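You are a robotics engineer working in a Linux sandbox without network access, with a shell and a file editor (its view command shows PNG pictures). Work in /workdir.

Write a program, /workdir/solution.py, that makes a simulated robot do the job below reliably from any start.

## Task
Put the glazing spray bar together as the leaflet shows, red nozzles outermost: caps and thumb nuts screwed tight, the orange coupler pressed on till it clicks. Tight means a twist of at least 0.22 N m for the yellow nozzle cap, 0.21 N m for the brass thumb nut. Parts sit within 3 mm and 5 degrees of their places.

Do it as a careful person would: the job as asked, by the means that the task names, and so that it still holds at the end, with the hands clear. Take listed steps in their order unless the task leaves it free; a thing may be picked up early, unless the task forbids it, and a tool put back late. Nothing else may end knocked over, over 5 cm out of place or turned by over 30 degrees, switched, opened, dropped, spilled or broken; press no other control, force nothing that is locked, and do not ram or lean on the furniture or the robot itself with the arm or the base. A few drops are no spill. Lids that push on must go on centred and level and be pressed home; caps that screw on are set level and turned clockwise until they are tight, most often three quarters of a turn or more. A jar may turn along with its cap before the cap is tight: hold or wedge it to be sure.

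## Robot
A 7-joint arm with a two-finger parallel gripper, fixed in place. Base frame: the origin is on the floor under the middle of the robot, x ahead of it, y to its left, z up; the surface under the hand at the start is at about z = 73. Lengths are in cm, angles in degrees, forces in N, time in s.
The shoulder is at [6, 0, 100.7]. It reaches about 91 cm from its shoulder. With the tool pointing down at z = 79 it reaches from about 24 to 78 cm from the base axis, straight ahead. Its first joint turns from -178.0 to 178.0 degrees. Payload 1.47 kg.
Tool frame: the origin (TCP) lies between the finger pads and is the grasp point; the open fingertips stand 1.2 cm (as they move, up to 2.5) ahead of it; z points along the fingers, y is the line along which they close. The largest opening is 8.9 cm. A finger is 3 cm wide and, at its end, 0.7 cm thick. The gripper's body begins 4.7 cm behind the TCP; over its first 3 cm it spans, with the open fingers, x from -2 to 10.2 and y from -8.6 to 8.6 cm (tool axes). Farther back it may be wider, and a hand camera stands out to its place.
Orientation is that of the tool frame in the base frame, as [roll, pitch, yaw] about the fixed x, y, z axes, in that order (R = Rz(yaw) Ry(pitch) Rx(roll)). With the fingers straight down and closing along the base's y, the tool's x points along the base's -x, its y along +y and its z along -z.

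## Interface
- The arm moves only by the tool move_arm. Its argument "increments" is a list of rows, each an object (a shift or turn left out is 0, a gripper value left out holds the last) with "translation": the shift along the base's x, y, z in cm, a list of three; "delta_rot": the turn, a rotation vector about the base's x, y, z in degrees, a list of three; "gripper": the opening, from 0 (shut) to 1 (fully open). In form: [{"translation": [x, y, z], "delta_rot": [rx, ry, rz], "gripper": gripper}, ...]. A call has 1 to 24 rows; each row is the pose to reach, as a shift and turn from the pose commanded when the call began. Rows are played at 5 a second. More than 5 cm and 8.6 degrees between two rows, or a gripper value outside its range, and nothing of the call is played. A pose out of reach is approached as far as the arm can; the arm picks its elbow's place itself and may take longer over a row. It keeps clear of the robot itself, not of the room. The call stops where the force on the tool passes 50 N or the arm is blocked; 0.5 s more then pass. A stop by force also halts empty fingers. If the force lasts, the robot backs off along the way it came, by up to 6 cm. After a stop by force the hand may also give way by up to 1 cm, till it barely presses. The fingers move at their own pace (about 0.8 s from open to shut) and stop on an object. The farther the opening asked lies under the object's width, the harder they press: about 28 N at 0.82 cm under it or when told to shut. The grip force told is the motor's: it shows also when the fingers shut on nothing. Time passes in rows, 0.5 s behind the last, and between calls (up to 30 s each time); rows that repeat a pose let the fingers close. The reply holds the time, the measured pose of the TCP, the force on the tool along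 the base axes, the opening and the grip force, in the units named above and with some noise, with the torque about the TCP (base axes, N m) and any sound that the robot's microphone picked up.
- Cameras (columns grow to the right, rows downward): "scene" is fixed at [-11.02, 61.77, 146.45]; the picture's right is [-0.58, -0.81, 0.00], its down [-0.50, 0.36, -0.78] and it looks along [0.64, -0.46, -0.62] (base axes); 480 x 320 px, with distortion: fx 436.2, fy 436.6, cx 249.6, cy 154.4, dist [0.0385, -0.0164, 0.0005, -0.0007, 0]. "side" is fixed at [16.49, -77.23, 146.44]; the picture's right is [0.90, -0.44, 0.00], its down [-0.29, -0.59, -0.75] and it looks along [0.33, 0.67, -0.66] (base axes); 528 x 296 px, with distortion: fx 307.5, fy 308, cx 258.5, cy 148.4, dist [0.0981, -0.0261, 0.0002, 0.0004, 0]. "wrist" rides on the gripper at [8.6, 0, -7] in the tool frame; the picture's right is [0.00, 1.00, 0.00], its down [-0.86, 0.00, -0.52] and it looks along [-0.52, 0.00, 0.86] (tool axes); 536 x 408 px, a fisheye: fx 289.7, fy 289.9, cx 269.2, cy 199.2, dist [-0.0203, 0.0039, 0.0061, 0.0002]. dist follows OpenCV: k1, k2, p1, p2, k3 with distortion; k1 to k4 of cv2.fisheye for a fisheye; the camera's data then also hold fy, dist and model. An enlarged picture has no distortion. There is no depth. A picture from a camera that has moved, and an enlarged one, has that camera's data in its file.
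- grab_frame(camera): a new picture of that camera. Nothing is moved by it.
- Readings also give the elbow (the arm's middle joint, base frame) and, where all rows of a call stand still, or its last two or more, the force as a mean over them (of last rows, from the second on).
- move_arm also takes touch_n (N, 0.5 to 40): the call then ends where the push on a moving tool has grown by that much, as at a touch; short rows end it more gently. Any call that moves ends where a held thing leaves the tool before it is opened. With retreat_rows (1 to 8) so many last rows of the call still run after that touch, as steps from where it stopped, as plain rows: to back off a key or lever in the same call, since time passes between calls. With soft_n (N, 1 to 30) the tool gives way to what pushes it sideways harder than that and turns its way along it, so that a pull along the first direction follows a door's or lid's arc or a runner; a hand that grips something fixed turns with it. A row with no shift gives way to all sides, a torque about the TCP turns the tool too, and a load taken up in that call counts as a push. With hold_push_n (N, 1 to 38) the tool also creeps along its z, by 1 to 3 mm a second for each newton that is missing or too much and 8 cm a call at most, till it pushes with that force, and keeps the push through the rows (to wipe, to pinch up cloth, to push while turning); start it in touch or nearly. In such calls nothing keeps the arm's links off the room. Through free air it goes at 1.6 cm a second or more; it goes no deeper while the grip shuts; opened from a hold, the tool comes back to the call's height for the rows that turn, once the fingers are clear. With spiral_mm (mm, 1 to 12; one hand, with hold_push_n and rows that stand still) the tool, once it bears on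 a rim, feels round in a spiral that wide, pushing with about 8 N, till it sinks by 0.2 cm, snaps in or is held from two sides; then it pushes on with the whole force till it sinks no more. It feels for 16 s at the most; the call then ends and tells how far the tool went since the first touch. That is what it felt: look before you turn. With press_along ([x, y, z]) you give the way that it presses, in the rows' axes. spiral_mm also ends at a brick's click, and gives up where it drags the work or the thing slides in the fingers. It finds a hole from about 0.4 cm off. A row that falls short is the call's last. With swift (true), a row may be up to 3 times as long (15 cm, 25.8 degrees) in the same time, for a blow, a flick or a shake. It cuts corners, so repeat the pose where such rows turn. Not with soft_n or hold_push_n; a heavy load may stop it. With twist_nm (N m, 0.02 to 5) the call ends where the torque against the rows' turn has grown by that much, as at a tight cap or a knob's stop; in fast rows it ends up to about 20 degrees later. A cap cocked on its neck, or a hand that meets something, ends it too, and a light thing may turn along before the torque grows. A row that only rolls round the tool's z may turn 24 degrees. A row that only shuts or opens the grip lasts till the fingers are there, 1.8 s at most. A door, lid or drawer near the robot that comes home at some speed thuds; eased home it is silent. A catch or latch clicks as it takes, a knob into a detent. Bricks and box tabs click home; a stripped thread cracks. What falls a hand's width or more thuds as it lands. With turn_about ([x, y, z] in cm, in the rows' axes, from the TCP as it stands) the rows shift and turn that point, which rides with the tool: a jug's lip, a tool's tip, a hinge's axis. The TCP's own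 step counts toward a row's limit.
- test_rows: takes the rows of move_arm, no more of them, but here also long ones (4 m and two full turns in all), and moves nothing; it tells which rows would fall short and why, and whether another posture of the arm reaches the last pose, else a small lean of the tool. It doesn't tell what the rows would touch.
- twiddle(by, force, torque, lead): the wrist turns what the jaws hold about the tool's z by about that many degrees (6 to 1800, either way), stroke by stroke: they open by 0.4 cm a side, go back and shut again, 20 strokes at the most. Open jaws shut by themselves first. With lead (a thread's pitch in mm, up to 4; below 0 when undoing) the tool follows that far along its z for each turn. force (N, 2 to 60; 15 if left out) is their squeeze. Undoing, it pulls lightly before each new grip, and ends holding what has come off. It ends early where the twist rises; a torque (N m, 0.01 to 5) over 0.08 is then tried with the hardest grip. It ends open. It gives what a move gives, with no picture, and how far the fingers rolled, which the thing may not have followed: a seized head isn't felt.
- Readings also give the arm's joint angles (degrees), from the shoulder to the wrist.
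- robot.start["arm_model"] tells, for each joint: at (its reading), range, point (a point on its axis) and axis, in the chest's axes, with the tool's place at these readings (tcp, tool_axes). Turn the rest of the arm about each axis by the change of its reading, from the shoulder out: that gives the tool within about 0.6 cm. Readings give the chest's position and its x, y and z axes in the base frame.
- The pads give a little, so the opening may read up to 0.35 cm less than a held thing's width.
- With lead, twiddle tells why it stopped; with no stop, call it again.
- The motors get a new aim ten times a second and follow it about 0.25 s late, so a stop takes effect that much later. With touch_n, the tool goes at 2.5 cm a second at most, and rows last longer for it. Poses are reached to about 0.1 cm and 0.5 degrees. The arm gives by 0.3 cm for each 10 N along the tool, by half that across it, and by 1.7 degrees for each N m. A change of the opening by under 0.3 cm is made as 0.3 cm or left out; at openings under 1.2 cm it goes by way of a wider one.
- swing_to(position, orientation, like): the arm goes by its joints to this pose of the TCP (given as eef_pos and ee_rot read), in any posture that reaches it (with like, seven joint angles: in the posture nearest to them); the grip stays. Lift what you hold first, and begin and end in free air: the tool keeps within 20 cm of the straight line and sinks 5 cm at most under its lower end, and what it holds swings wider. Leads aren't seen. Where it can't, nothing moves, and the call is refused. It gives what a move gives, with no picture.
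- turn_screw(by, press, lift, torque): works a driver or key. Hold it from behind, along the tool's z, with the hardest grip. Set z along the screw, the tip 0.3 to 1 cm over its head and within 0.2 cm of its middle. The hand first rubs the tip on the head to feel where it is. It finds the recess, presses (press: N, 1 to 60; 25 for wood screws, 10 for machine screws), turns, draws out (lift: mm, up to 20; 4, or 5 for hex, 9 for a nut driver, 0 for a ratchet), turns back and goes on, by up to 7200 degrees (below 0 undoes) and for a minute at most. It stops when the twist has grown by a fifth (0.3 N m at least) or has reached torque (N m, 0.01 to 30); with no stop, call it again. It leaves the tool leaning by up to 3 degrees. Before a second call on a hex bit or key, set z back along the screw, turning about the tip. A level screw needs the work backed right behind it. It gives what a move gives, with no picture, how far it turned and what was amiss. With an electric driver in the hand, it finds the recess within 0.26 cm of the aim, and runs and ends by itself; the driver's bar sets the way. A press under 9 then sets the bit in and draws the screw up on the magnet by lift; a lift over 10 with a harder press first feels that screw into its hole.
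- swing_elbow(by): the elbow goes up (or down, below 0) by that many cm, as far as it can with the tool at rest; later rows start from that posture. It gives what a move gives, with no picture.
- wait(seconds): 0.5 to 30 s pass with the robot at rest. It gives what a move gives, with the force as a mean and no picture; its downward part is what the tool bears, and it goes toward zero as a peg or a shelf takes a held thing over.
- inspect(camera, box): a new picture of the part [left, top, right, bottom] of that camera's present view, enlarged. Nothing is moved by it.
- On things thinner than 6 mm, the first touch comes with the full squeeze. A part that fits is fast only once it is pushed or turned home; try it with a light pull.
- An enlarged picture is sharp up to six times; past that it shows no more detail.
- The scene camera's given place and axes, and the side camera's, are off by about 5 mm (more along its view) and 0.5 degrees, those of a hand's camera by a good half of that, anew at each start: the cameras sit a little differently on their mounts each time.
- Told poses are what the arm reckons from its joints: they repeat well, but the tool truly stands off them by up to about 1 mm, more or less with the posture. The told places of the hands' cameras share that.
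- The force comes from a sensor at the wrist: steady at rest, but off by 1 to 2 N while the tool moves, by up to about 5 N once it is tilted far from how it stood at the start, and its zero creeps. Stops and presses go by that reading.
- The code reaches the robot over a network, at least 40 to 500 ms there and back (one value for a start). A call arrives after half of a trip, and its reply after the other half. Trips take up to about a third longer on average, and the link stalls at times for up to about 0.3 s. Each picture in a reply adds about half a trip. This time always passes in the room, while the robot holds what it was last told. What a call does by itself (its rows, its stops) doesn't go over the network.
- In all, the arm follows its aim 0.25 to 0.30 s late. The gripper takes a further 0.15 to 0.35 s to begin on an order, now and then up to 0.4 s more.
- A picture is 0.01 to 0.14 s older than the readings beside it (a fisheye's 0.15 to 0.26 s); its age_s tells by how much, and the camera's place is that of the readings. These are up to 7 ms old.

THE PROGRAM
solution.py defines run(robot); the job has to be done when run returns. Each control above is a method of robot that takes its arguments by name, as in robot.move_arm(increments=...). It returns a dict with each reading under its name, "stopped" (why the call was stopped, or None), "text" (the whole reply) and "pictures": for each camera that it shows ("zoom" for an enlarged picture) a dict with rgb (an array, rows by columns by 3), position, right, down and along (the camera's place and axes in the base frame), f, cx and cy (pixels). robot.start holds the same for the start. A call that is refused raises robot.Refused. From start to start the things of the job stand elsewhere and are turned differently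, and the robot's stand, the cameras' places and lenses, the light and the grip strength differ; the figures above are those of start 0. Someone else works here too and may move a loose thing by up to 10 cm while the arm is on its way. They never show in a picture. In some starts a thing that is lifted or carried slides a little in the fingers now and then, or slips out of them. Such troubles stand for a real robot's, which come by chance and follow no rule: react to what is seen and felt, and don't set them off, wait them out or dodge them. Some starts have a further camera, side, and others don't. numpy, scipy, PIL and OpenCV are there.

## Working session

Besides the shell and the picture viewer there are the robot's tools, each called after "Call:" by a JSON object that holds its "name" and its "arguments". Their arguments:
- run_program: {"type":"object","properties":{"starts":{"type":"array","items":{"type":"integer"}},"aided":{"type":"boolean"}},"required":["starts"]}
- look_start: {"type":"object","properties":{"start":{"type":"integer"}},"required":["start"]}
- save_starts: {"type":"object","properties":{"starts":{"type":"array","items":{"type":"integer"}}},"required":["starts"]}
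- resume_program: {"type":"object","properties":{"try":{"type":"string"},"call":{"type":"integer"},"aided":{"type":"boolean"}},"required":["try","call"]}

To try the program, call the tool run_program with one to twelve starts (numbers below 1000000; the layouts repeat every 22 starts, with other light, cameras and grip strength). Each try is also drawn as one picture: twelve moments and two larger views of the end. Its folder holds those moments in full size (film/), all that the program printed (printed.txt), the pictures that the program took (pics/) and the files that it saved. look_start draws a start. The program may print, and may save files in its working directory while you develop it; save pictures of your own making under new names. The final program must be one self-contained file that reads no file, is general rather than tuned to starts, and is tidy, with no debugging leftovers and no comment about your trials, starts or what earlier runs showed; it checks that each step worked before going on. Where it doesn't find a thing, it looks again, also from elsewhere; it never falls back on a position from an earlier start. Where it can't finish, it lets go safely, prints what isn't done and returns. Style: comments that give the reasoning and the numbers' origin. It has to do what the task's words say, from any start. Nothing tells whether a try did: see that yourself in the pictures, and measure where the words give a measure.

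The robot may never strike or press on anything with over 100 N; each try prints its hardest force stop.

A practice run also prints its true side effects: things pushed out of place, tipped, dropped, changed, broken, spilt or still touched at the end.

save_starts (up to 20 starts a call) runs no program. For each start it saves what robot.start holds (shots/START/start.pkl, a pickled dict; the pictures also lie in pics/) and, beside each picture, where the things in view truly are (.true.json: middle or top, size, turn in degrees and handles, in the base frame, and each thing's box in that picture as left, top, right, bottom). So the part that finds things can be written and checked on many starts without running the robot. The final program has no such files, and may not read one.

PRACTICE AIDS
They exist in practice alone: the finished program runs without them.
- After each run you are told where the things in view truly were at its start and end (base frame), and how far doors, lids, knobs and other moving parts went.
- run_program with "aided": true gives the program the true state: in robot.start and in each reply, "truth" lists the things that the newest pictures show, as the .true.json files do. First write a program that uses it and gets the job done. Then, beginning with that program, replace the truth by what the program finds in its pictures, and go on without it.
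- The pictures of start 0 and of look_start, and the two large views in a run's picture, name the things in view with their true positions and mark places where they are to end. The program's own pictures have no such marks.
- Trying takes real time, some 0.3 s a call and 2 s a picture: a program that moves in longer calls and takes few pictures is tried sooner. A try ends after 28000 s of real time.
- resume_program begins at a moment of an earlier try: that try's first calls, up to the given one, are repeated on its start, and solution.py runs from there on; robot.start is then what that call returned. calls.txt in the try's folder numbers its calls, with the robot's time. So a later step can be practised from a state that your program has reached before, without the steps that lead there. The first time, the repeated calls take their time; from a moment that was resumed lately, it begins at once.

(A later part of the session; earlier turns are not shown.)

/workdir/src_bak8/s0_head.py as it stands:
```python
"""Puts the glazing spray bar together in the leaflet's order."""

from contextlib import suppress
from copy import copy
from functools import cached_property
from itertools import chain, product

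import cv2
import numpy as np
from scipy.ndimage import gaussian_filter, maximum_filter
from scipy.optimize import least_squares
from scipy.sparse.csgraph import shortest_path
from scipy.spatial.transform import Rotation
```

```bash
cd /workdir && python3 dev/lint.py && cat build.py && wc -l src/*.py
```

```text
unused []
long [(1268, 111), (1511, 115), (1755, 111), (1972, 111)] 2227
import sys,glob
# python3 build.py [extra files...]  -> solution.py
src=''.join(open(f).read() for f in sorted(glob.glob('/workdir/src/s*.py')))
for f in sys.argv[1:]: src+='\n\n'+open(f).read()
open('/workdir/solution.py','w').write(src); compile(src,'solution.py','exec'); print(len(src.splitlines()),'lines')
    25 src/s0_head.py
   105 src/s1_math.py
    65 src/s2_shapes.py
   141 src/s2b_parts.py
   192 src/s3_view.py
    59 src/s5_kin.py
   207 src/s6_room.py
   195 src/s6b_survey.py
   123 src/s6c_examine.py
   181 src/s7_arm.py
   277 src/s8_plan.py
   656 src/s9_job.py
  2226 total
```

```bash
cd /workdir && cat src/s*.py > tmp/all.py && for n in 1268 1511 1755 1972; do sed -n "$((n-2)),$((n+2))p" tmp/all.py; echo ----; done
```

```text
        """Through free air to the goal, where the arm has to keep this gap."""
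        joints = self.kinematics.solve(goal, 3)
        fine = joints is not None and self.gap(joints, self.outline(self.opening), self.room.solids()) > leeway
        route = fine and self.route(goal, joints)
        if fine and not route and self.pose.tilt < 165:
----
        # What going farther off and leaning cost, as degrees that the hand's roll is off the wish.
        distances_off, leans = {8: 0, 13: 75, 20: 200}, {0: 0, -20: 60, 20: 90, -38: 100}
        for distance, lean, turned in sorted(product(distances_off, leans, range(-150, 151, 30)), key=lambda way: (
                distances_off[way[0]] + leans[way[1]] + abs(way[2] - roll))):
            axes = hand_axes(bearing + turned, lean)
----
        room, robot = self.room, self.arm.robot
        if not room.table:
            views = [View(robot.grab_frame(camera=name)["pictures"][name]) for name in robot.start["pictures"]]
            room.table, room.table_half = find_table(views, TABLE_ABOUT, room.shoulder)
        self.sweep()
----
            # From afar, brass nuts and yellow caps look alike.
            part = next((part for part in self.room.loose if part not in passed and (
                part.kind is kind or not part.examined and part.kind.colour == kind.colour == "yellow")), None)
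            if not part:
                break
----
```

```bash
cd /workdir && cat src/s0_head.py src/s1_math.py src/s2_shapes.py src/s2b_parts.py
```

```text
"""Puts the glazing spray bar together in the leaflet's order.

Filter, strainers, nozzles (red, green, green, red), caps, cover, thumb nuts, coupler.

The hand camera charts the table by colour, and is then calibrated on the housing's seal ring.
Each part is measured close up by fitting its shape to the picture's edges; one that lies on
its side or out of upright reach is put down and taken anew. Over the seat, both the seat and
the held part are measured again, and the part goes in by feel. Threads are turned till the
wrist reads the twist, the coupler is pushed till it is heard, and a last look checks each part.
Whatever goes wrong, the hand is emptied and the table is looked over again.

Units are cm, degrees, N and N m; places are in the base frame unless a frame is named.
"""

from contextlib import suppress
from copy import copy
from functools import cached_property
from itertools import chain, product

import cv2
import numpy as np
from scipy.ndimage import gaussian_filter, maximum_filter
from scipy.optimize import least_squares
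from scipy.sparse.csgraph import shortest_path
from scipy.spatial.transform import Rotation


# ---------------------------------------------------------------- small maths

UP = np.array([0.0, 0.0, 1.0])


def unit(v):
    return v / max(np.linalg.norm(v), 1e-12)


def wrap(angle):
    return (angle + 180.0) % 360.0 - 180.0


def heading(v):
    return np.degrees(np.arctan2(v[1], v[0]))


def level(angle):
    """The horizontal unit vector with this heading."""
    return np.array([np.cos(np.radians(angle)), np.sin(np.radians(angle)), 0.0])


def turn(vector):
    """Rotation matrix of a rotation vector in degrees."""
    return cv2.Rodrigues(np.radians(np.asarray(vector, float)))[0]


def turn_vector(matrix):
    return Rotation.from_matrix(matrix).as_rotvec(degrees=True)


def angle_between(a, b):
    return np.degrees(np.arctan2(np.linalg.norm(np.cross(a, b)), np.dot(a, b)))


def swing(a, b):
    """The least rotation that takes direction a to direction b."""
    axis = np.cross(a, b)
    if np.linalg.norm(axis) < 1e-9:
        axis = np.cross(a, [0.6, 0.8, 0.0])
    return turn(unit(axis) * angle_between(a, b))


def across(a, b):
    """Horizontal distance."""
    return float(np.hypot(a[0] - b[0], a[1] - b[1]))


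class Pose:
    """A frame: origin p and axes R. A part's z runs up its axis from its foot."""

    def __init__(self, p, R=None):
        self.p = np.array(p, float)
        self.R = np.eye(3) if R is None else np.array(R, float)

    def __mul__(self, other):
        return Pose(self.p + self.R @ other.p, self.R @ other.R)

    def inverse(self):
        return Pose(-self.R.T @ self.p, self.R.T)

    def outer(self, points):
        return np.asarray(points, float) @ self.R.T + self.p

    def inner(self, points):
        return (np.asarray(points, float) - self.p) @ self.R

    def shifted(self, by):
        return Pose(self.p + by, self.R)

    def at(self, height):
        return self.p + height * self.axis

    @property
    def axis(self):
        return self.R[:, 2]

    @property
    def tilt(self):
        return angle_between(self.axis, UP)

    @property
    def yaw(self):
        return heading(self.R[:, 0])


def turn_between(a, b):
    return np.linalg.norm(turn_vector(a.R @ b.R.T))


def pivot(a, b):
    """The upright line, as its x and y, about which pose a turns into pose b."""
    spin = (b.R @ a.R.T)[:2, :2]
    return np.linalg.solve(np.eye(2) - spin, b.p[:2] - spin @ a.p[:2])


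def flat(p, yaw=0.0):
    return Pose(p, turn(UP * yaw))


def hand_axes(yaw, lean=0.0):
    """Fingers down, camera towards heading yaw. lean > 0 tips the camera's side down."""
    return turn(UP * yaw) @ np.diag([1.0, -1.0, -1.0]) @ turn([0.0, -lean, 0.0])


# ---------------------------------------------------------------- shapes

def circle(radius, height, centre=(0.0, 0.0), start=0.0, end=360.0):
    """Points and tangents along a level arc, 1 to 2 mm apart."""
    count = max(6, int((end - start) / 360 * (24 + 30 * radius)))
    t = np.radians(start + (end - start) * (np.arange(count) + 0.5) / count)
    c, s = np.cos(t), np.sin(t)
    return (np.c_[centre[0] + radius * c, centre[1] + radius * s, 0 * t + height],
            np.c_[-s, c, 0 * t])


def segment(a, b, pitch=0.14):
    """Points and tangents along a straight edge."""
    a, b = np.array(a, float), np.array(b, float)
    count = max(2, int(np.linalg.norm(b - a) / pitch))
    t = (np.arange(count)[:, None] + 0.5) / count
    return a + t * (b - a), np.tile(unit(b - a), (count, 1))


def joined(pieces):
    return np.vstack([p[0] for p in pieces]), np.vstack([p[1] for p in pieces])


class Turned:
    """A turned part. section is its outline as (radius, height) corners, going up the
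    outside and down the bore; a corner with a third entry shows no clean edge."""

    CELL = 0.01

    def __init__(self, section):
        self.hull = np.array([c[:2] for c in section], float)
        self.radius, self.height = self.hull.max(0)
        self.rims = joined([circle(*c) for c in section if len(c) == 2])
        self.walls = [(a, b) for a, b in zip(self.hull, self.hull[1:]) if b[1] - a[1] > 0.25]
        self.skin = np.array([radius * level(angle) + height * UP
                              for a, b in zip(self.hull, self.hull[1:])
                              for radius, height in np.linspace(a, b, int(np.linalg.norm(b - a) / 0.3) + 2)
                              for angle in range(0, 360, 12)])
        self.corner = np.array([0.0, self.hull[:, 1].min()])
        cells = np.round((self.hull - self.corner) / self.CELL).astype(np.int32)
        body = cv2.fillPoly(np.zeros(cells.max(0)[::-1] + 3, np.uint8), [cells], 1)
        self.body = cv2.erode(body, np.ones((5, 5), np.uint8))

    def edges(self, eye):
        """The rims, and the lines where the walls turn away from the eye."""
        pieces = [self.rims]
        for (r0, h0), (r1, h1) in self.walls:
            cosine = (r0 + (r1 - r0) / (h1 - h0) * (eye[2] - h0)) / (np.hypot(*eye[:2]) + 1e-9)
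            if abs(cosine) < 0.9:
                for sign in (-1, 1):
                    out = level(heading(eye) + sign * np.degrees(np.arccos(cosine)))
                    pieces.append(segment(r0 * out + h0 * UP, r1 * out + h1 * UP))
        return joined(pieces)

    def hides(self, points, eye):
        """Which points have the part between them and the eye. The body is taken 0.2 mm thin,
        so that its own rims aren't hidden by it."""
        way = eye - points
        way /= np.linalg.norm(way, axis=1, keepdims=True)
        steps = np.r_[0.04:0.4:0.04, 0.4:9.0:0.12]
        path = points[:, None] + way[:, None] * steps[None, :, None]
        places = np.dstack([np.hypot(path[..., 0], path[..., 1]), path[..., 2]])
        return sample(self.body, (places - self.corner) / self.CELL, True).any(1)


# ---------------------------------------------------------------- the parts

# All sizes are in cm, measured on the parts in enlarged pictures.
DULL = "no clean edge"
STUD_SPAN = 6.08
PORTS_ALONG = (8.47, 14.97, 21.47, 27.97)
HOUSING_TOP, PORT_TOP, STUD_TOP = 6.1, 6.95, 7.65


class Plated(Turned):
    """A turned part on a diamond plate, which runs from a round hub out to two round tips.
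    Each tip has a hole for a stud; the underside has a hollow for the filter."""

    HUB, TIP, THICK, HOLLOW = 2.7, 1.14, 0.5, 1.63
    SLANT = np.degrees(np.arccos((HUB - TIP) / STUD_SPAN))

    def __init__(self, section):
        super().__init__(section)
        self.hull = np.vstack([self.hull, [(self.HUB, 0), (self.HUB, self.THICK)]])
        pieces = []
        for yaw in (90.0, 270.0):
            end, sides = STUD_SPAN * level(yaw), (yaw - self.SLANT, yaw + self.SLANT)
            pieces += [circle(0.467, 0, end), circle(self.TIP, 0, end, *sides),
                       circle(self.HUB, 0, start=sides[1], end=sides[0] + 180)]
            pieces += [segment(self.HUB * level(side), end + self.TIP * level(side)) for side in sides]
        self.plate = joined(pieces)
        self.skin = np.vstack([self.skin, self.plate[0], self.plate[0] + self.THICK * UP])

    def edges(self, eye):
        points, tangents = self.plate
        if eye[2] < 0:
            return joined([super().edges(eye), self.plate, circle(self.HOLLOW, 0)])
        return joined([super().edges(eye), (points + self.THICK * UP, tangents)])

    def hides(self, points, eye):
        """From below, the plate hides most of what stands on it."""
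        share = points[:, 2:] / np.maximum(points[:, 2:] - eye[2], 1e-9)
        behind = np.abs(points + share * (eye - points)) @ level(90 - self.SLANT) < self.HUB
        hidden = super().hides(points, eye)
        return (hidden | behind) & (points[:, 2] > 0) if eye[2] < 0 else hidden


def nozzle(height):
    return Turned([(0.45, 0), (0.45, 0.61, DULL), (1.013, 0.61), (1.013, 0.91), (0.653, 0.91),
                   (0.653, height - 0.16, DULL), (0.497, height), (0.15, height), (0.15, 0, DULL)])


class Kind:
    """A sort of part.

    Upright it is held at radius girth, with the fingertips at height tips over its foot.
    Toppled it is held by its widest band, which lies between the two heights of band.
    rests are the tilts at which it can lie on the table. On its seat it is known by mark.
    """

    def __init__(self, name, colour, section, girth, tips, band, rests):
        self.name, self.colour, self.shape = name, colour, section
        self.girth, self.tips, self.band, self.rests = girth, tips, band, rests
        self.mark, self.height, self.radius = section, section.height, section.radius

    def foot_height(self, tilt):
        """How high its foot's middle is over the ground that it lies on with this tilt."""
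        return (self.shape.hull @ [abs(np.sin(np.radians(tilt))), -np.cos(np.radians(tilt))]).max()


FILTER = Kind("white filter", "grey", Turned(
    [(1.405, 0), (1.525, 0.12), (1.525, 0.53), (1.51, 2.87, DULL), (1.552, 2.87), (1.552, 3.28),
     (1.45, 3.38), (1.19, 3.38), (1.19, 0.2, DULL), (0, 0.2, DULL), (0, 0, DULL)]),
    1.55, 2.1, (1.0, 3.3), (0, 89, 180))
STRAINER = Kind("blue strainer", "blue", Turned(
    [(0.655, 0), (0.655, 1.78, DULL), (1.014, 1.78), (1.014, 2.63), (0.964, 2.68), (0.65, 2.68),
     (0.55, 2.58), (0.55, 0.2, DULL), (0, 0.2, DULL), (0, 0, DULL)]),
    1.01, 2.0, (1.8, 2.65), (0, 79, 90, 180))
RED = Kind("red nozzle", "red", nozzle(2.1), 0.65, 1.1, (0.6, 0.9), (0, 43, 109, 180))
GREEN = Kind("green nozzle", "green", nozzle(2.37), 0.65, 1.1, (0.6, 0.9), (0, 43, 105, 180))
CAP = Kind("yellow cap", "yellow", Turned(
    [(1.697, 0), (1.697, 2.35, DULL), (1.498, 2.73), (0.748, 2.73), (0.748, 2.32),
     (1.2, 2.32, DULL), (1.2, 0)]), 1.75, 0.7, (0.3, 2.3), (0, 90, 180))
BOSS = [(2.04, 0, DULL), (2.04, 0.5, DULL), (2.04, 1.8, DULL), (1.855, 1.98), (0.69, 1.98, DULL),
        (0.69, 3.2, DULL), (0.55, 3.38), (0.427, 3.38), (0.427, 0, DULL)]
# The cover rests at 55 degrees only against something; let go so in the open, it falls flat.
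COVER = Kind("cover", "grey", Plated(BOSS), 2.04, 0.75, (0.5, 1.8), (0, 55, 114, 134))
# The bar's flange has the outline of the cover's plate; there, only the boss tells of the cover.
COVER.mark = Turned(BOSS)
NUT = Kind("brass nut", "yellow", Turned(
    [(0.9, 0, DULL), (0.9, 0.63, DULL), (1.47, 0.63), (1.47, 1.72, DULL), (1.39, 1.8),
     (0.485, 1.8), (0.485, 0)]), 1.47, 0.5, (0.6, 1.7), (0, 45, 90, 180))
# Held by its barbs, the coupler has the fingertips over its shoulder, where they can push.
COUPLER = Kind("orange coupler", "orange", Turned(
    [(1.25, 0), (1.3, 0.05, DULL), (1.3, 1.9, DULL), (1.1, 2.2), (0.56, 2.2), (0.56, 2.63, DULL),
     (0.66, 2.63), (0.56, 3.13, DULL), (0.66, 3.13), (0.56, 3.63, DULL), (0.66, 3.63), (0.49, 4.2),
     (0.35, 4.2), (0.35, 2, DULL), (0.74, 2, DULL), (0.74, 0.1), (0.84, 0)]),
    0.66, 2.4, (0.3, 1.9), (0, 90))

# The openings and studs of the bar, each with its origin in its top face.
HOUSING = Turned([(2.137, 0), (1.929, 0), (1.64, 0), (1.64, -0.01, DULL)])
PORT = Turned([(1.15, -1.2, DULL), (1.15, -0.2, DULL), (1.034, 0), (0.84, 0), (0.75, -0.125),
               (0.75, -1.2, DULL)])
STUD = Turned([(0.4, -0.9, DULL), (0.4, -0.12, DULL), (0.295, 0), (0, 0, DULL), (0, -0.9, DULL)])


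class Seat:
    """Where one part goes, in the bar's frame.

    home is the height of its foot when it is in place, thread how far screwing draws it
    down. The hand aims at the shape mark, which has its origin at the given height. under
    is the seat whose part this one covers.
    """

    def __init__(self, kind, x, y, home, mark, height, under=None, thread=0.0):
        self.kind, self.under, self.thread = kind, under, thread
        self.home, self.mark, self.mark_at = Pose([x, y, home]), mark, Pose([x, y, height])
        self.mouth = max(height + mark.height, under.home.p[2] + under.kind.height if under else 0)
        self.fastens = bool(thread) or kind is COUPLER
        # A part has been brought here; it was felt or heard to go fast; it has passed its check.
        self.begun = self.fast = self.done = False
        self.port_error = np.zeros(3)


def leaflet_steps():
    """The seats in the leaflet's order. The strainer's head rests on the port, the nozzle's
    flange on the strainer, and the cap on that flange. The cover lies on the seal ring, and nuts
    and coupler on the cover. The heights follow from the sections above; the housing's depth
    and the threads' lengths are measured by touch."""
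    strainer_at = PORT_TOP - 1.78
    nozzle_at = strainer_at + STRAINER.height - 0.61
    cap_at = nozzle_at + 0.91 - 2.32
    cover_at = HOUSING_TOP + 0.05
    sieve = Seat(FILTER, 0, 0, HOUSING_TOP - 1.92, HOUSING, HOUSING_TOP)
    strainers = [Seat(STRAINER, x, 0, strainer_at, PORT, PORT_TOP) for x in PORTS_ALONG]
    nozzles = [Seat(kind, x, 0, nozzle_at, STRAINER.shape, strainer_at, under)
               for kind, x, under in zip((RED, GREEN, GREEN, RED), PORTS_ALONG, strainers)]
    caps = [Seat(CAP, x, 0, cap_at, under.kind.shape, nozzle_at, under, 0.53)
            for x, under in zip(PORTS_ALONG, nozzles)]
    cover = Seat(COVER, 0, 0, cover_at, HOUSING, HOUSING_TOP, sieve)
    nuts = [Seat(NUT, 0, y, HOUSING_TOP + 0.56, STUD, STUD_TOP, thread=0.6)
            for y in (-STUD_SPAN, STUD_SPAN)]
    coupler = Seat(COUPLER, 0, 0, HOUSING_TOP + 1.98, COVER.mark, cover_at, cover)
    return [sieve, *strainers, *nozzles, *caps, cover, *nuts, coupler]
```

```bash
cd /workdir && cat src/s3_view.py src/s5_kin.py src/s6_room.py
```

```text
# ---------------------------------------------------------------- pictures

def sample(image, uv, nearest=False):
    """The image's values at pixel places uv (any leading shape); zero outside."""
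    points = uv.reshape(-1, 2).astype(np.float32)
    count = len(points)
    grid = np.pad(points, ((0, -count % 1024), (0, 0))).reshape(-1, 1024, 2)
    out = cv2.remap(image, grid, None, cv2.INTER_NEAREST if nearest else cv2.INTER_LINEAR)
    return out.reshape((-1,) + image.shape[2:])[:count].reshape(uv.shape[:-1] + image.shape[2:])


class View:
    """One picture with its camera, whose pose is the told one unless a better is given."""

    def __init__(self, picture, camera=None):
        self.rgb = np.asarray(picture["rgb"])
        self.size = np.array(self.rgb.shape[1::-1])
        axes = np.array([picture["right"], picture["down"], picture["along"]], float).T
        left, _, right = np.linalg.svd(axes)
        self.camera = camera or Pose(picture["position"], left @ right)
        self.f = np.array([picture["f"], picture.get("fy", picture["f"])], float)
        self.centre = np.array([picture["cx"], picture["cy"]], float)
        self.dist = np.array(picture.get("dist", np.zeros(5)), float)
        self.fisheye = picture.get("model") == "fisheye"

    def shrunk(self, factor):
        """The same picture, smaller, for a coarse search."""
        small = copy(self)
        small.__dict__.pop("smooth", None)
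        small.__dict__.pop("edge_field", None)
        small.rgb = cv2.resize(self.rgb, None, fx=factor, fy=factor, interpolation=cv2.INTER_AREA)
        small.size = np.array(small.rgb.shape[1::-1])
        small.f, small.centre = self.f * factor, (self.centre + 0.5) * factor - 0.5
        return small

    def bend(self, r):
        """Radial distortion factor; the tangential terms are worth under 0.3 px."""
        k = self.dist if self.fisheye else self.dist[[0, 1, 4]]
        return 1.0 + sum(c * r ** (2 * i + 2) for i, c in enumerate(k))

    def project(self, points):
        v = self.camera.inner(points)
        off = np.maximum(np.hypot(v[..., 0], v[..., 1]), 1e-9)
        if self.fisheye:
            r = np.minimum(np.arctan2(off, v[..., 2]), 1.5)
        else:
            r = np.minimum(off / np.maximum(v[..., 2], 1e-6), 1.5 if self.dist.any() else 50.0)
        return v[..., :2] * (r * self.bend(r) / off)[..., None] * self.f + self.centre

    def ray(self, uv):
        v = (np.asarray(uv, float) - self.centre) / self.f
        bent = r = max(np.linalg.norm(v), 1e-9)
        for _ in range(6):
            r = bent / self.bend(r)
        angle = r if self.fisheye else np.arctan(r)
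        return self.camera.R @ np.append(v / bent * np.sin(angle), np.cos(angle))

    def on_level(self, uv, z):
        d = self.ray(uv)
        return self.camera.p + d * (z - self.camera.p[2]) / min(d[2], -1e-3)

    def holds(self, uv, margin=0.0):
        return ((uv >= margin) & (uv <= self.size - 1 - margin)).all(-1)

    def scale(self, point):
        """Pixels per cm at this point."""
        return self.f[0] / np.linalg.norm(point - self.camera.p)

    @cached_property
    def smooth(self):
        """The colours with the grain blurred; the offset keeps ratios tame in the dark."""
        return cv2.GaussianBlur(self.rgb.astype(np.float32), (0, 0), 1.1) + 20.0

    @cached_property
    def edge_field(self):
        """Each pixel's edge direction as a doubled angle, its length 0 to 1 by contrast."""
        soft = cv2.GaussianBlur(np.log(self.smooth), (0, 0), 1.3)
        gx, gy = cv2.Sobel(soft, -1, 1, 0) / 8, cv2.Sobel(soft, -1, 0, 1) / 8
        field = np.dstack([(gx * gx - gy * gy).sum(2), (2 * gx * gy).sum(2)])
        return field / (np.linalg.norm(field, axis=2, keepdims=True) + FAINT_EDGE ** 2)


# ---------------------------------------------------------------- fitting a shape to edges

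# A step of about 8 % in brightness, spread by the blur, has this slope in log colour per
# pixel. It is some three times what the grain gives.
FAINT_EDGE = 0.02
# A fit's merit is the share of the shape's edges that the picture confirms. Faint rims and glare
# cost a right fit a quarter of them, and a neighbour may hide another quarter. A wrong fit
# follows one side of a thing at best, which is under half.
SEEN, SURE = 0.45, 0.62


def visible_edges(view, shape, pose, screens):
    """The shape's edge points that the camera can see, in its own frame, with their tangents."""
    eye = pose.inner(view.camera.p)
    points, tangents = shape.edges(eye)
    world = pose.outer(points)
    seen = view.holds(view.project(world), 4) & ~shape.hides(points, eye)
    for other, where in screens:
        seen &= ~other.hides(where.inner(world), where.inner(view.camera.p))
    return points[seen], tangents[seen]


def drawn(view, pose, points, tangents):
    uv = view.project(pose.outer(points))
    step = view.project(pose.outer(points + 0.01 * tangents)) - uv
    step /= np.linalg.norm(step, axis=1, keepdims=True) + 1e-12
    return uv, np.c_[step[:, 1], -step[:, 0]]


def nearest_edges(view, uv, normals, reach):
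    """How far along each normal, within reach pixels, the best edge lies, and its strength."""
    steps = np.arange(-reach - 1.0, reach + 1.01, 0.5)
    line = uv[:, None] + normals[:, None] * steps[None, :, None]
    side = 1.5 * normals[:, None, ::-1] * [1, -1]
    tones = sum(sample(view.smooth, line + k * side) for k in (-1, 0, 1))
    tones /= tones.mean(1, keepdims=True) + 1.0
    slope = np.linalg.norm(tones[:, 2:] - tones[:, :-2], axis=2) * view.holds(line[:, 1:-1], 2)
    peak = (slope[:, 1:-1] >= slope[:, :-2]) & (slope[:, 1:-1] > slope[:, 2:])
    merit = peak * np.sqrt(slope[:, 1:-1]) * np.exp(-0.5 * (steps[2:-2] / (0.7 * reach)) ** 2)
    row, best = np.arange(len(uv)), merit.argmax(1) + 1
    a, b, c = slope[row, best - 1], slope[row, best], slope[row, best + 1]
    offset = steps[best + 1] + 0.25 * (a - c) / np.minimum(a - 2 * b + c, -1e-9)
    found = merit.max(1) > 0
    return np.where(found, offset, reach), b * found


def slide(view, shape, pose, reach, screens=(), keep=UP):
    """Shift the pose square to keep, by up to reach cm in the picture, onto the best edges."""
    points, tangents = visible_edges(view, shape, pose, screens)
    if len(points) < 12:
        return pose, 0.0
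    # Some 130 points, and steps of 2.5 pixels, are enough for edges that are blurred this wide.
    thin = slice(None, None, len(points) // 130 + 1)
    uv, n = drawn(view, pose, points[thin], tangents[thin])
    doubled = np.c_[n[:, 0] ** 2 - n[:, 1] ** 2, 2 * n[:, 0] * n[:, 1]].astype(np.float32)
    middle = pose.outer(points.mean(0))
    span = np.arange(0.0, reach * view.scale(middle) + 1.0, 2.5)
    span = np.r_[-span[:0:-1], span]
    shifts = np.stack(np.meshgrid(span, span), -1).reshape(-1, 2)
    merit = np.einsum("spk,pk->s", sample(view.edge_field, uv + shifts[:, None], True), doubled)
    d = view.ray(view.project(middle) + shifts[merit.argmax()])
    moved = view.camera.p + d * ((middle - view.camera.p) @ keep) / (d @ keep)
    return pose.shifted(moved - middle), merit.max() / len(uv)


def refine(view, shape, pose, spread, prior=None, axes=None, screens=(), reaches=(7, 5, 3, 2, 2)):
    """Least-squares fit of the pose to the picture's edges.

    spread tells how far the pose may be from prior: three shifts (cm) and three turns
    (degrees) along axes. In each round the edges are sought within the next of reaches (pixels).
    Returns the pose and its merit.
    """
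    prior = prior or pose
    axes = np.eye(3) if axes is None else axes
    firmness = 1.0 / np.maximum(np.array(spread, float), 1e-4) ** 2
    for reach in reaches:
        points, tangents = visible_edges(view, shape, pose, screens)
        if len(points) < 12:
            return pose, 0.0
        uv, normals = drawn(view, pose, points, tangents)
        offset, strength = nearest_edges(view, uv, normals, reach)
        goal = uv + normals * offset[:, None]
        trust = strength ** 2 / (strength ** 2 + FAINT_EDGE ** 2)
        for _ in range(3):
            world = pose.outer(points)
            uv = view.project(world)
            miss = ((goal - uv) * normals).sum(1)
            moves = [np.broadcast_to(a, world.shape) for a in axes.T]
            moves += [np.radians(np.cross(a, world - pose.p)) for a in axes.T]
            J = np.stack([((view.project(world + 1e-3 * m) - uv) * normals).sum(1) * 1e3
                          for m in moves], 1)
            # Neighbouring points err alike, so the outline counts as 16 readings of 0.3 px.
            weight = trust / (1 + (miss / (0.3 * reach)) ** 2) ** 2 * 16 / len(uv) / 0.3 ** 2
            gone = np.r_[(pose.p - prior.p) @ axes, turn_vector(pose.R @ prior.R.T) @ axes]
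            step = np.linalg.solve(J.T @ (J * weight[:, None]) + np.diag(firmness),
                                   J.T @ (weight * miss) - firmness * gone)
            pose = Pose(pose.p + axes @ step[:3], turn(axes @ step[3:]) @ pose.R)
    return pose, float(np.mean(trust * np.exp(-0.5 * (miss / 1.2) ** 2)))


def best_of(fits):
    return max(fits, key=lambda found: found[1])


def fit(view, shape, guess, reach, rise=0.15, tilt=0.5, screens=()):
    """Find the shape within reach cm of the guess, its height and tilt about as guessed."""
    pose, _ = slide(view, shape, guess, reach, screens)
    return refine(view, shape, pose, [2, 2, rise, tilt, tilt, 0], screens=screens)


# ---------------------------------------------------------------- the arm's geometry

class Kinematics:
    """The arm as robot.start["arm_model"] gives it."""

    def __init__(self, start):
        model = start["arm_model"]
        chest = Pose(start["chest position"], np.array(start["chest axes"], float).T)
        self.at = np.array(model["at"], float)
        self.limits = np.array(model["range"], float)
        self.points = chest.outer(model["point"])
        self.axes = np.array([chest.R @ unit(np.array(a, float)) for a in model["axis"]])
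        self.tool = chest * Pose(model["tcp"], Rotation.from_matrix(
            np.array(model["tool_axes"], float).T).as_matrix())
        self.shoulder = self.points[1]
        self.stretch = (np.linalg.norm(self.points[3] - self.shoulder)
                        + np.linalg.norm(self.points[5] - self.points[3]))

    def forward(self, joints):
        """The tool's pose, and each joint's point and axis."""
        moved, points, axes = Pose(np.zeros(3)), [], []
        for point, axis, by in zip(self.points, self.axes, joints - self.at):
            points.append(moved.outer(point))
            axes.append(moved.R @ axis)
            R = turn(axis * by)
            moved = moved * Pose(point - R @ point, R)
        return moved * self.tool, np.array(points), np.array(axes)

    def bearing(self, point):
        return heading(point - self.shoulder)

    def roll(self, pose):
        """The camera's heading from straight outward. Joint 7 ends near +-175 of this."""
        return wrap(heading(swing(pose.axis, -UP) @ pose.R[:, 0]) - self.bearing(pose.p))

    def solve(self, pose, spare=10.0):
        """Joints for this pose with the elbow straight up, or None.

        Holding joint 3 at zero keeps the elbow high over the table, and makes the arm's
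        small errors repeat. spare (degrees) is left at joint 7's end for later steps, and the
        elbow stays bent by 6 mm, the model's own error. A radian of turn counts as 20 cm,
        about the hand's length.
        """
        free = [0, 1, 3, 4, 5, 6]
        joints = np.array([self.bearing(pose.p), 20.0, 0.0, 100.0, 0.0, 60.0, -self.roll(pose)])
        for _ in range(25):
            tool, points, axes = self.forward(joints)
            miss = np.r_[pose.p - tool.p, 20 * np.radians(turn_vector(pose.R @ tool.R.T))]
            if np.linalg.norm(miss) < 0.03:
                inside = np.minimum(joints - self.limits[:, 0], self.limits[:, 1] - joints)
                bent = np.linalg.norm(points[5] - self.shoulder) < self.stretch - 0.6
                fine = inside[6] > spare and inside.min() > 4 and abs(joints[4]) < 110
                return joints if fine and bent else None
            J = np.c_[np.cross(axes, tool.p - points), 20 * axes][free].T
            step = np.degrees(np.linalg.solve(J.T @ J + 0.5 * np.eye(6), J.T @ miss))
            joints[free] += step * min(1.0, 25.0 / np.abs(step).max())
        return None


# ---------------------------------------------------------------- keeping clear

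def fingertip(opening):
    """How far the fingertips stand ahead of the TCP; measured by touching a table."""
    return float(np.interp(opening, [0, 1.2, 2, 3.5, 5, 7, 8.9],
                           [2.40, 2.48, 2.49, 2.44, 2.24, 1.82, 1.18]))


def lattice(x, y, z, pitch):
    spans = [np.linspace(a, b, int(np.ceil((b - a) / pitch - 0.01)) + 1) for a, b in (x, y, z)]
    return np.stack(np.meshgrid(*spans), -1).reshape(-1, 3)


# The hand as points in the tool frame, from the robot's description and from pictures of it.
# A finger's points count from the middle of its tip's inner edge.
FINGER = np.vstack([lattice((-1.5, 1.5), (0, 0.7), (-1.3, 0), 0.75),
                    lattice((-1.5, 1.5), (0, 1.35), (-4.5, -1.4), 0.8),
                    lattice((-0.9, 0.9), (0.5, 3.2), (-6.2, -4.6), 1.8),
                    lattice((-0.9, 0.9), (1.0, 5.1), (-10, -6.3), 2.0)])
PALM = np.vstack([lattice((-2.8, 2.8), (-5, 5), (-8.7, -4.7), 2.0),
                  lattice((-5.5, 3.7), (-5, 5), (-16, -8.7), 2.5),
                  lattice((7.3, 10.6), (-1.5, 1.5), (-10.5, -4.7), 1.7),
                  lattice((4.5, 9), (-1.3, 1.3), (-13.5, -10.5), 3.0)])
# The links are about 10 cm thick.
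ARM_RADIUS = 6.0
FULL_OPENING = 8.9


def finger_points(opening):
    finger = FINGER + [0.0, opening / 2, fingertip(opening)]
    return [finger, finger * [1, -1, 1]]


def hand_points(opening):
    return np.vstack(finger_points(opening) + [PALM])


def slab(frame, middle, half, rounding=0.0):
    """A solid as one row: a box in this frame, grown sideways by the radius rounding."""
    return np.r_[frame.outer(middle), frame.R.ravel(), half, rounding]


def post(frame, x, y, radius, top, foot=0.0):
    return slab(frame, [x, y, (foot + top) / 2], [0, 0, (top - foot) / 2], radius)


def corners(solid):
    """Points that span a solid."""
    box = lattice(*((-half, half) for half in solid[12:15]), 8.0)
    rim = np.array([solid[15] * level(angle) for angle in range(0, 360, 30)])
    return Pose(solid[:3], solid[3:12].reshape(3, 3)).outer((box[:, None] + rim).reshape(-1, 3))


def distances(points, solids):
    """Each point's distance from the nearest solid; below zero inside one."""
    if not len(solids):
        return np.full(len(points), 99.0)
    S = np.array(solids)
    q = np.abs((points[None] - S[:, None, :3]) @ S[:, 3:12].reshape(-1, 3, 3)) - S[:, None, 12:15]

    def corner(a, b):
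        return np.hypot(np.maximum(a, 0), np.maximum(b, 0)) + np.minimum(np.maximum(a, b), 0)

    return corner(corner(q[..., 0], q[..., 1]) - S[:, 15:], q[..., 2]).min(0)


# The leaflet is an A3 sheet that leans back; the tray holds small parts in eight holes.
# Their sizes, and the bar's, are measured in pictures from several sides.
LEAFLET_HALF, LEAFLET_DEPTH, LEAFLET_TOP = 21.0, 14.6, 26.2
LEAFLET_OUTLINE = lattice((0, 1), (-1, 1), (0, 1), 0.5) * [LEAFLET_DEPTH, LEAFLET_HALF, 0]
LEAFLET_OUTLINE = np.vstack([LEAFLET_OUTLINE * [1.25, 1, 1],
                             LEAFLET_OUTLINE + LEAFLET_OUTLINE[:, :1] * UP * LEAFLET_TOP / LEAFLET_DEPTH])
TRAY_TOP = 2.4


def tray_solids(frame):
    return [slab(frame, [0, 0, TRAY_TOP / 2], [9.5, 5.5, TRAY_TOP / 2])]


def plate_solids(frame, foot, top):
    """The diamond that is both the bar's flange and the cover's plate."""
    middle, half = [0, 0, (foot + top) / 2], (top - foot) / 2
    return [slab(frame, middle, [0, length, half], width)
            for length, width in ((STUD_SPAN, 1.15), (3.4, 1.85), (1.4, 2.4), (0, 2.7))]


def bar_solids(frame):
    """The bar's frame lies under the housing, with x towards the ports."""
    return ([slab(frame, [15.4, 0, 2.25], [15.4, 1.8, 2.25]), post(frame, 0, 0, 2.45, HOUSING_TOP)]
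            + [slab(frame, [x, 0, 0.62], [1.15, 5.4, 0.62]) for x in (0.0, 29.07)]
            + plate_solids(frame, 5.3, HOUSING_TOP)
            + [post(frame, x, 0, 1.17, PORT_TOP) for x in PORTS_ALONG]
            + [post(frame, 0, y, 0.4, STUD_TOP, 5.3) for y in (-STUD_SPAN, STUD_SPAN)])


class Part:
    """A part, where it is believed to be: from afar at first, and exactly once it is examined."""

    def __init__(self, kind, pose, examined=True):
        self.kind, self.pose, self.examined = kind, pose, examined

    @property
    def middle(self):
        return self.pose.at(self.kind.height / 2)

    @property
    def skin(self):
        return self.pose.outer(self.kind.shape.skin)

    def solids(self):
        if self.kind is COVER:
            return plate_solids(self.pose, 0, 0.5) + [post(self.pose, 0, 0, COVER.radius, COVER.height)]
        if self.examined:
            return [post(self.pose, 0, 0, self.kind.radius, self.kind.height)]
        # From afar its place is good to 0.4 cm, and it may be lying on its side.
        return [post(self.pose, 0, 0, max(self.kind.radius, self.kind.height / 2) + 0.4, self.kind.height)]


class Room:
    """What stands where. The frames of table, leaflet, tray and bar lie in the table's top."""

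    def __init__(self, shoulder):
        self.shoulder = shoulder
        self.table = self.table_half = self.tone = self.leaflet = self.tray = self.bar = None
        self.loose, self.seats = [], leaflet_steps()

    @property
    def z(self):
        return self.table.p[2]

    @property
    def next_seat(self):
        return next((seat for seat in self.seats if not seat.done), None)

    @property
    def fitted(self):
        return [Part(seat.kind, self.bar * seat.home) for seat in self.seats if seat.done and self.bar]

    def note(self, part):
        """Put a loose part first in line. It replaces the patches that it made when seen from afar."""
        size = max(part.kind.height / 2, part.kind.radius) + 1.0

        def same(other):
            if other.examined:
                return across(other.middle, part.middle) < 1.0
            alike = other.kind.colour in (part.kind.colour, "grey")
            return across(other.middle, part.middle) < (size if alike else size - 0.7)

        self.loose = [part] + [other for other in self.loose if not same(other)]

    def forget_fitted(self):
        """What shows on a filled seat is no loose part."""
        self.loose = [part for part in self.loose if all(
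            across(part.middle, other.middle) > 2.2 or part.kind.colour != other.kind.colour
            for other in self.fitted)]

    def on_table(self, points, margin=0.0):
        return (np.abs(self.table.inner(points)[..., :2]) < self.table_half - margin).all(-1)

    def tall_solids(self):
        """The walls that may stand behind and beside the table, and the leaflet on its stand."""
        x, y = self.table_half
        solids = [slab(self.table, [x + 1, 0, 0], [5, 200, 200]),
                  slab(self.table, [0, y + 13, 0], [200, 5, 200]),
                  slab(self.table, [0, -y - 13, 0], [200, 5, 200])]
        if self.leaflet:
            slope = np.degrees(np.arctan2(LEAFLET_DEPTH, LEAFLET_TOP))
            sheet = self.leaflet * Pose(np.zeros(3), turn([0, slope, 0]))
            length = np.hypot(LEAFLET_DEPTH, LEAFLET_TOP)
            solids.append(slab(sheet, [9.5, 0, length / 2], [10, LEAFLET_HALF + 0.7, length / 2 + 1]))
        return solids

    def low_solids(self):
        return (tray_solids(self.tray) if self.tray else []) + (bar_solids(self.bar) if self.bar else [])

    def in_sight(self, point, eye):
        """Whether the view of a part at this point passes the bar and what is on it by 6 mm."""
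        ray = point + np.arange(2.0, 10.0, 0.5)[:, None] * unit(eye - point)
        others = [solid for part in self.fitted if across(part.middle, point) > 1 for solid in part.solids()]
        return distances(ray, self.low_solids() + others).min() > 0.6

    def support(self, place, under=9.0):
        """How high over the table the tray or the bar is at this place, if under this height."""
        tops = [solid[2] + solid[14] - self.z for solid in self.low_solids()
                if distances(np.array([[place[0], place[1], solid[2]]]), [solid]) < 0]
        return max((round(top, 2) for top in tops if top < under), default=0.0)

    def sunk_in(self, part):
        """Whether this part would lie within the bar or the tray. The tray's place is known less
        well than the bar's, and there is a gap of 1 cm under the bar's body."""
        skin = part.skin[::3]
        return (distances(part.pose.at(0.25)[None], self.low_solids())[0] < 0
                or (distances(skin[skin[:, 2] > self.z + 1.3], bar_solids(self.bar)) < -0.5).any())

    def guess(self, kind, place):
        """A part that is taken to stand on whatever is under this place. The chart's heights are
        good to 1.5 cm."""
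        ground = self.support(place, place[2] - self.z + 1.5)
        return Part(kind, Pose(np.append(place[:2], self.z + ground)), False)

    def solids(self, but=()):
        """Everything but the table's top and the given parts. The robot's own column is one."""
        solids = self.tall_solids() + self.low_solids()
        solids.append(post(Pose(self.shoulder), 0, 0, 8.0, 8.0, -40.0))
        return solids + [s for part in self.loose + self.fitted if part not in but for s in part.solids()]
```

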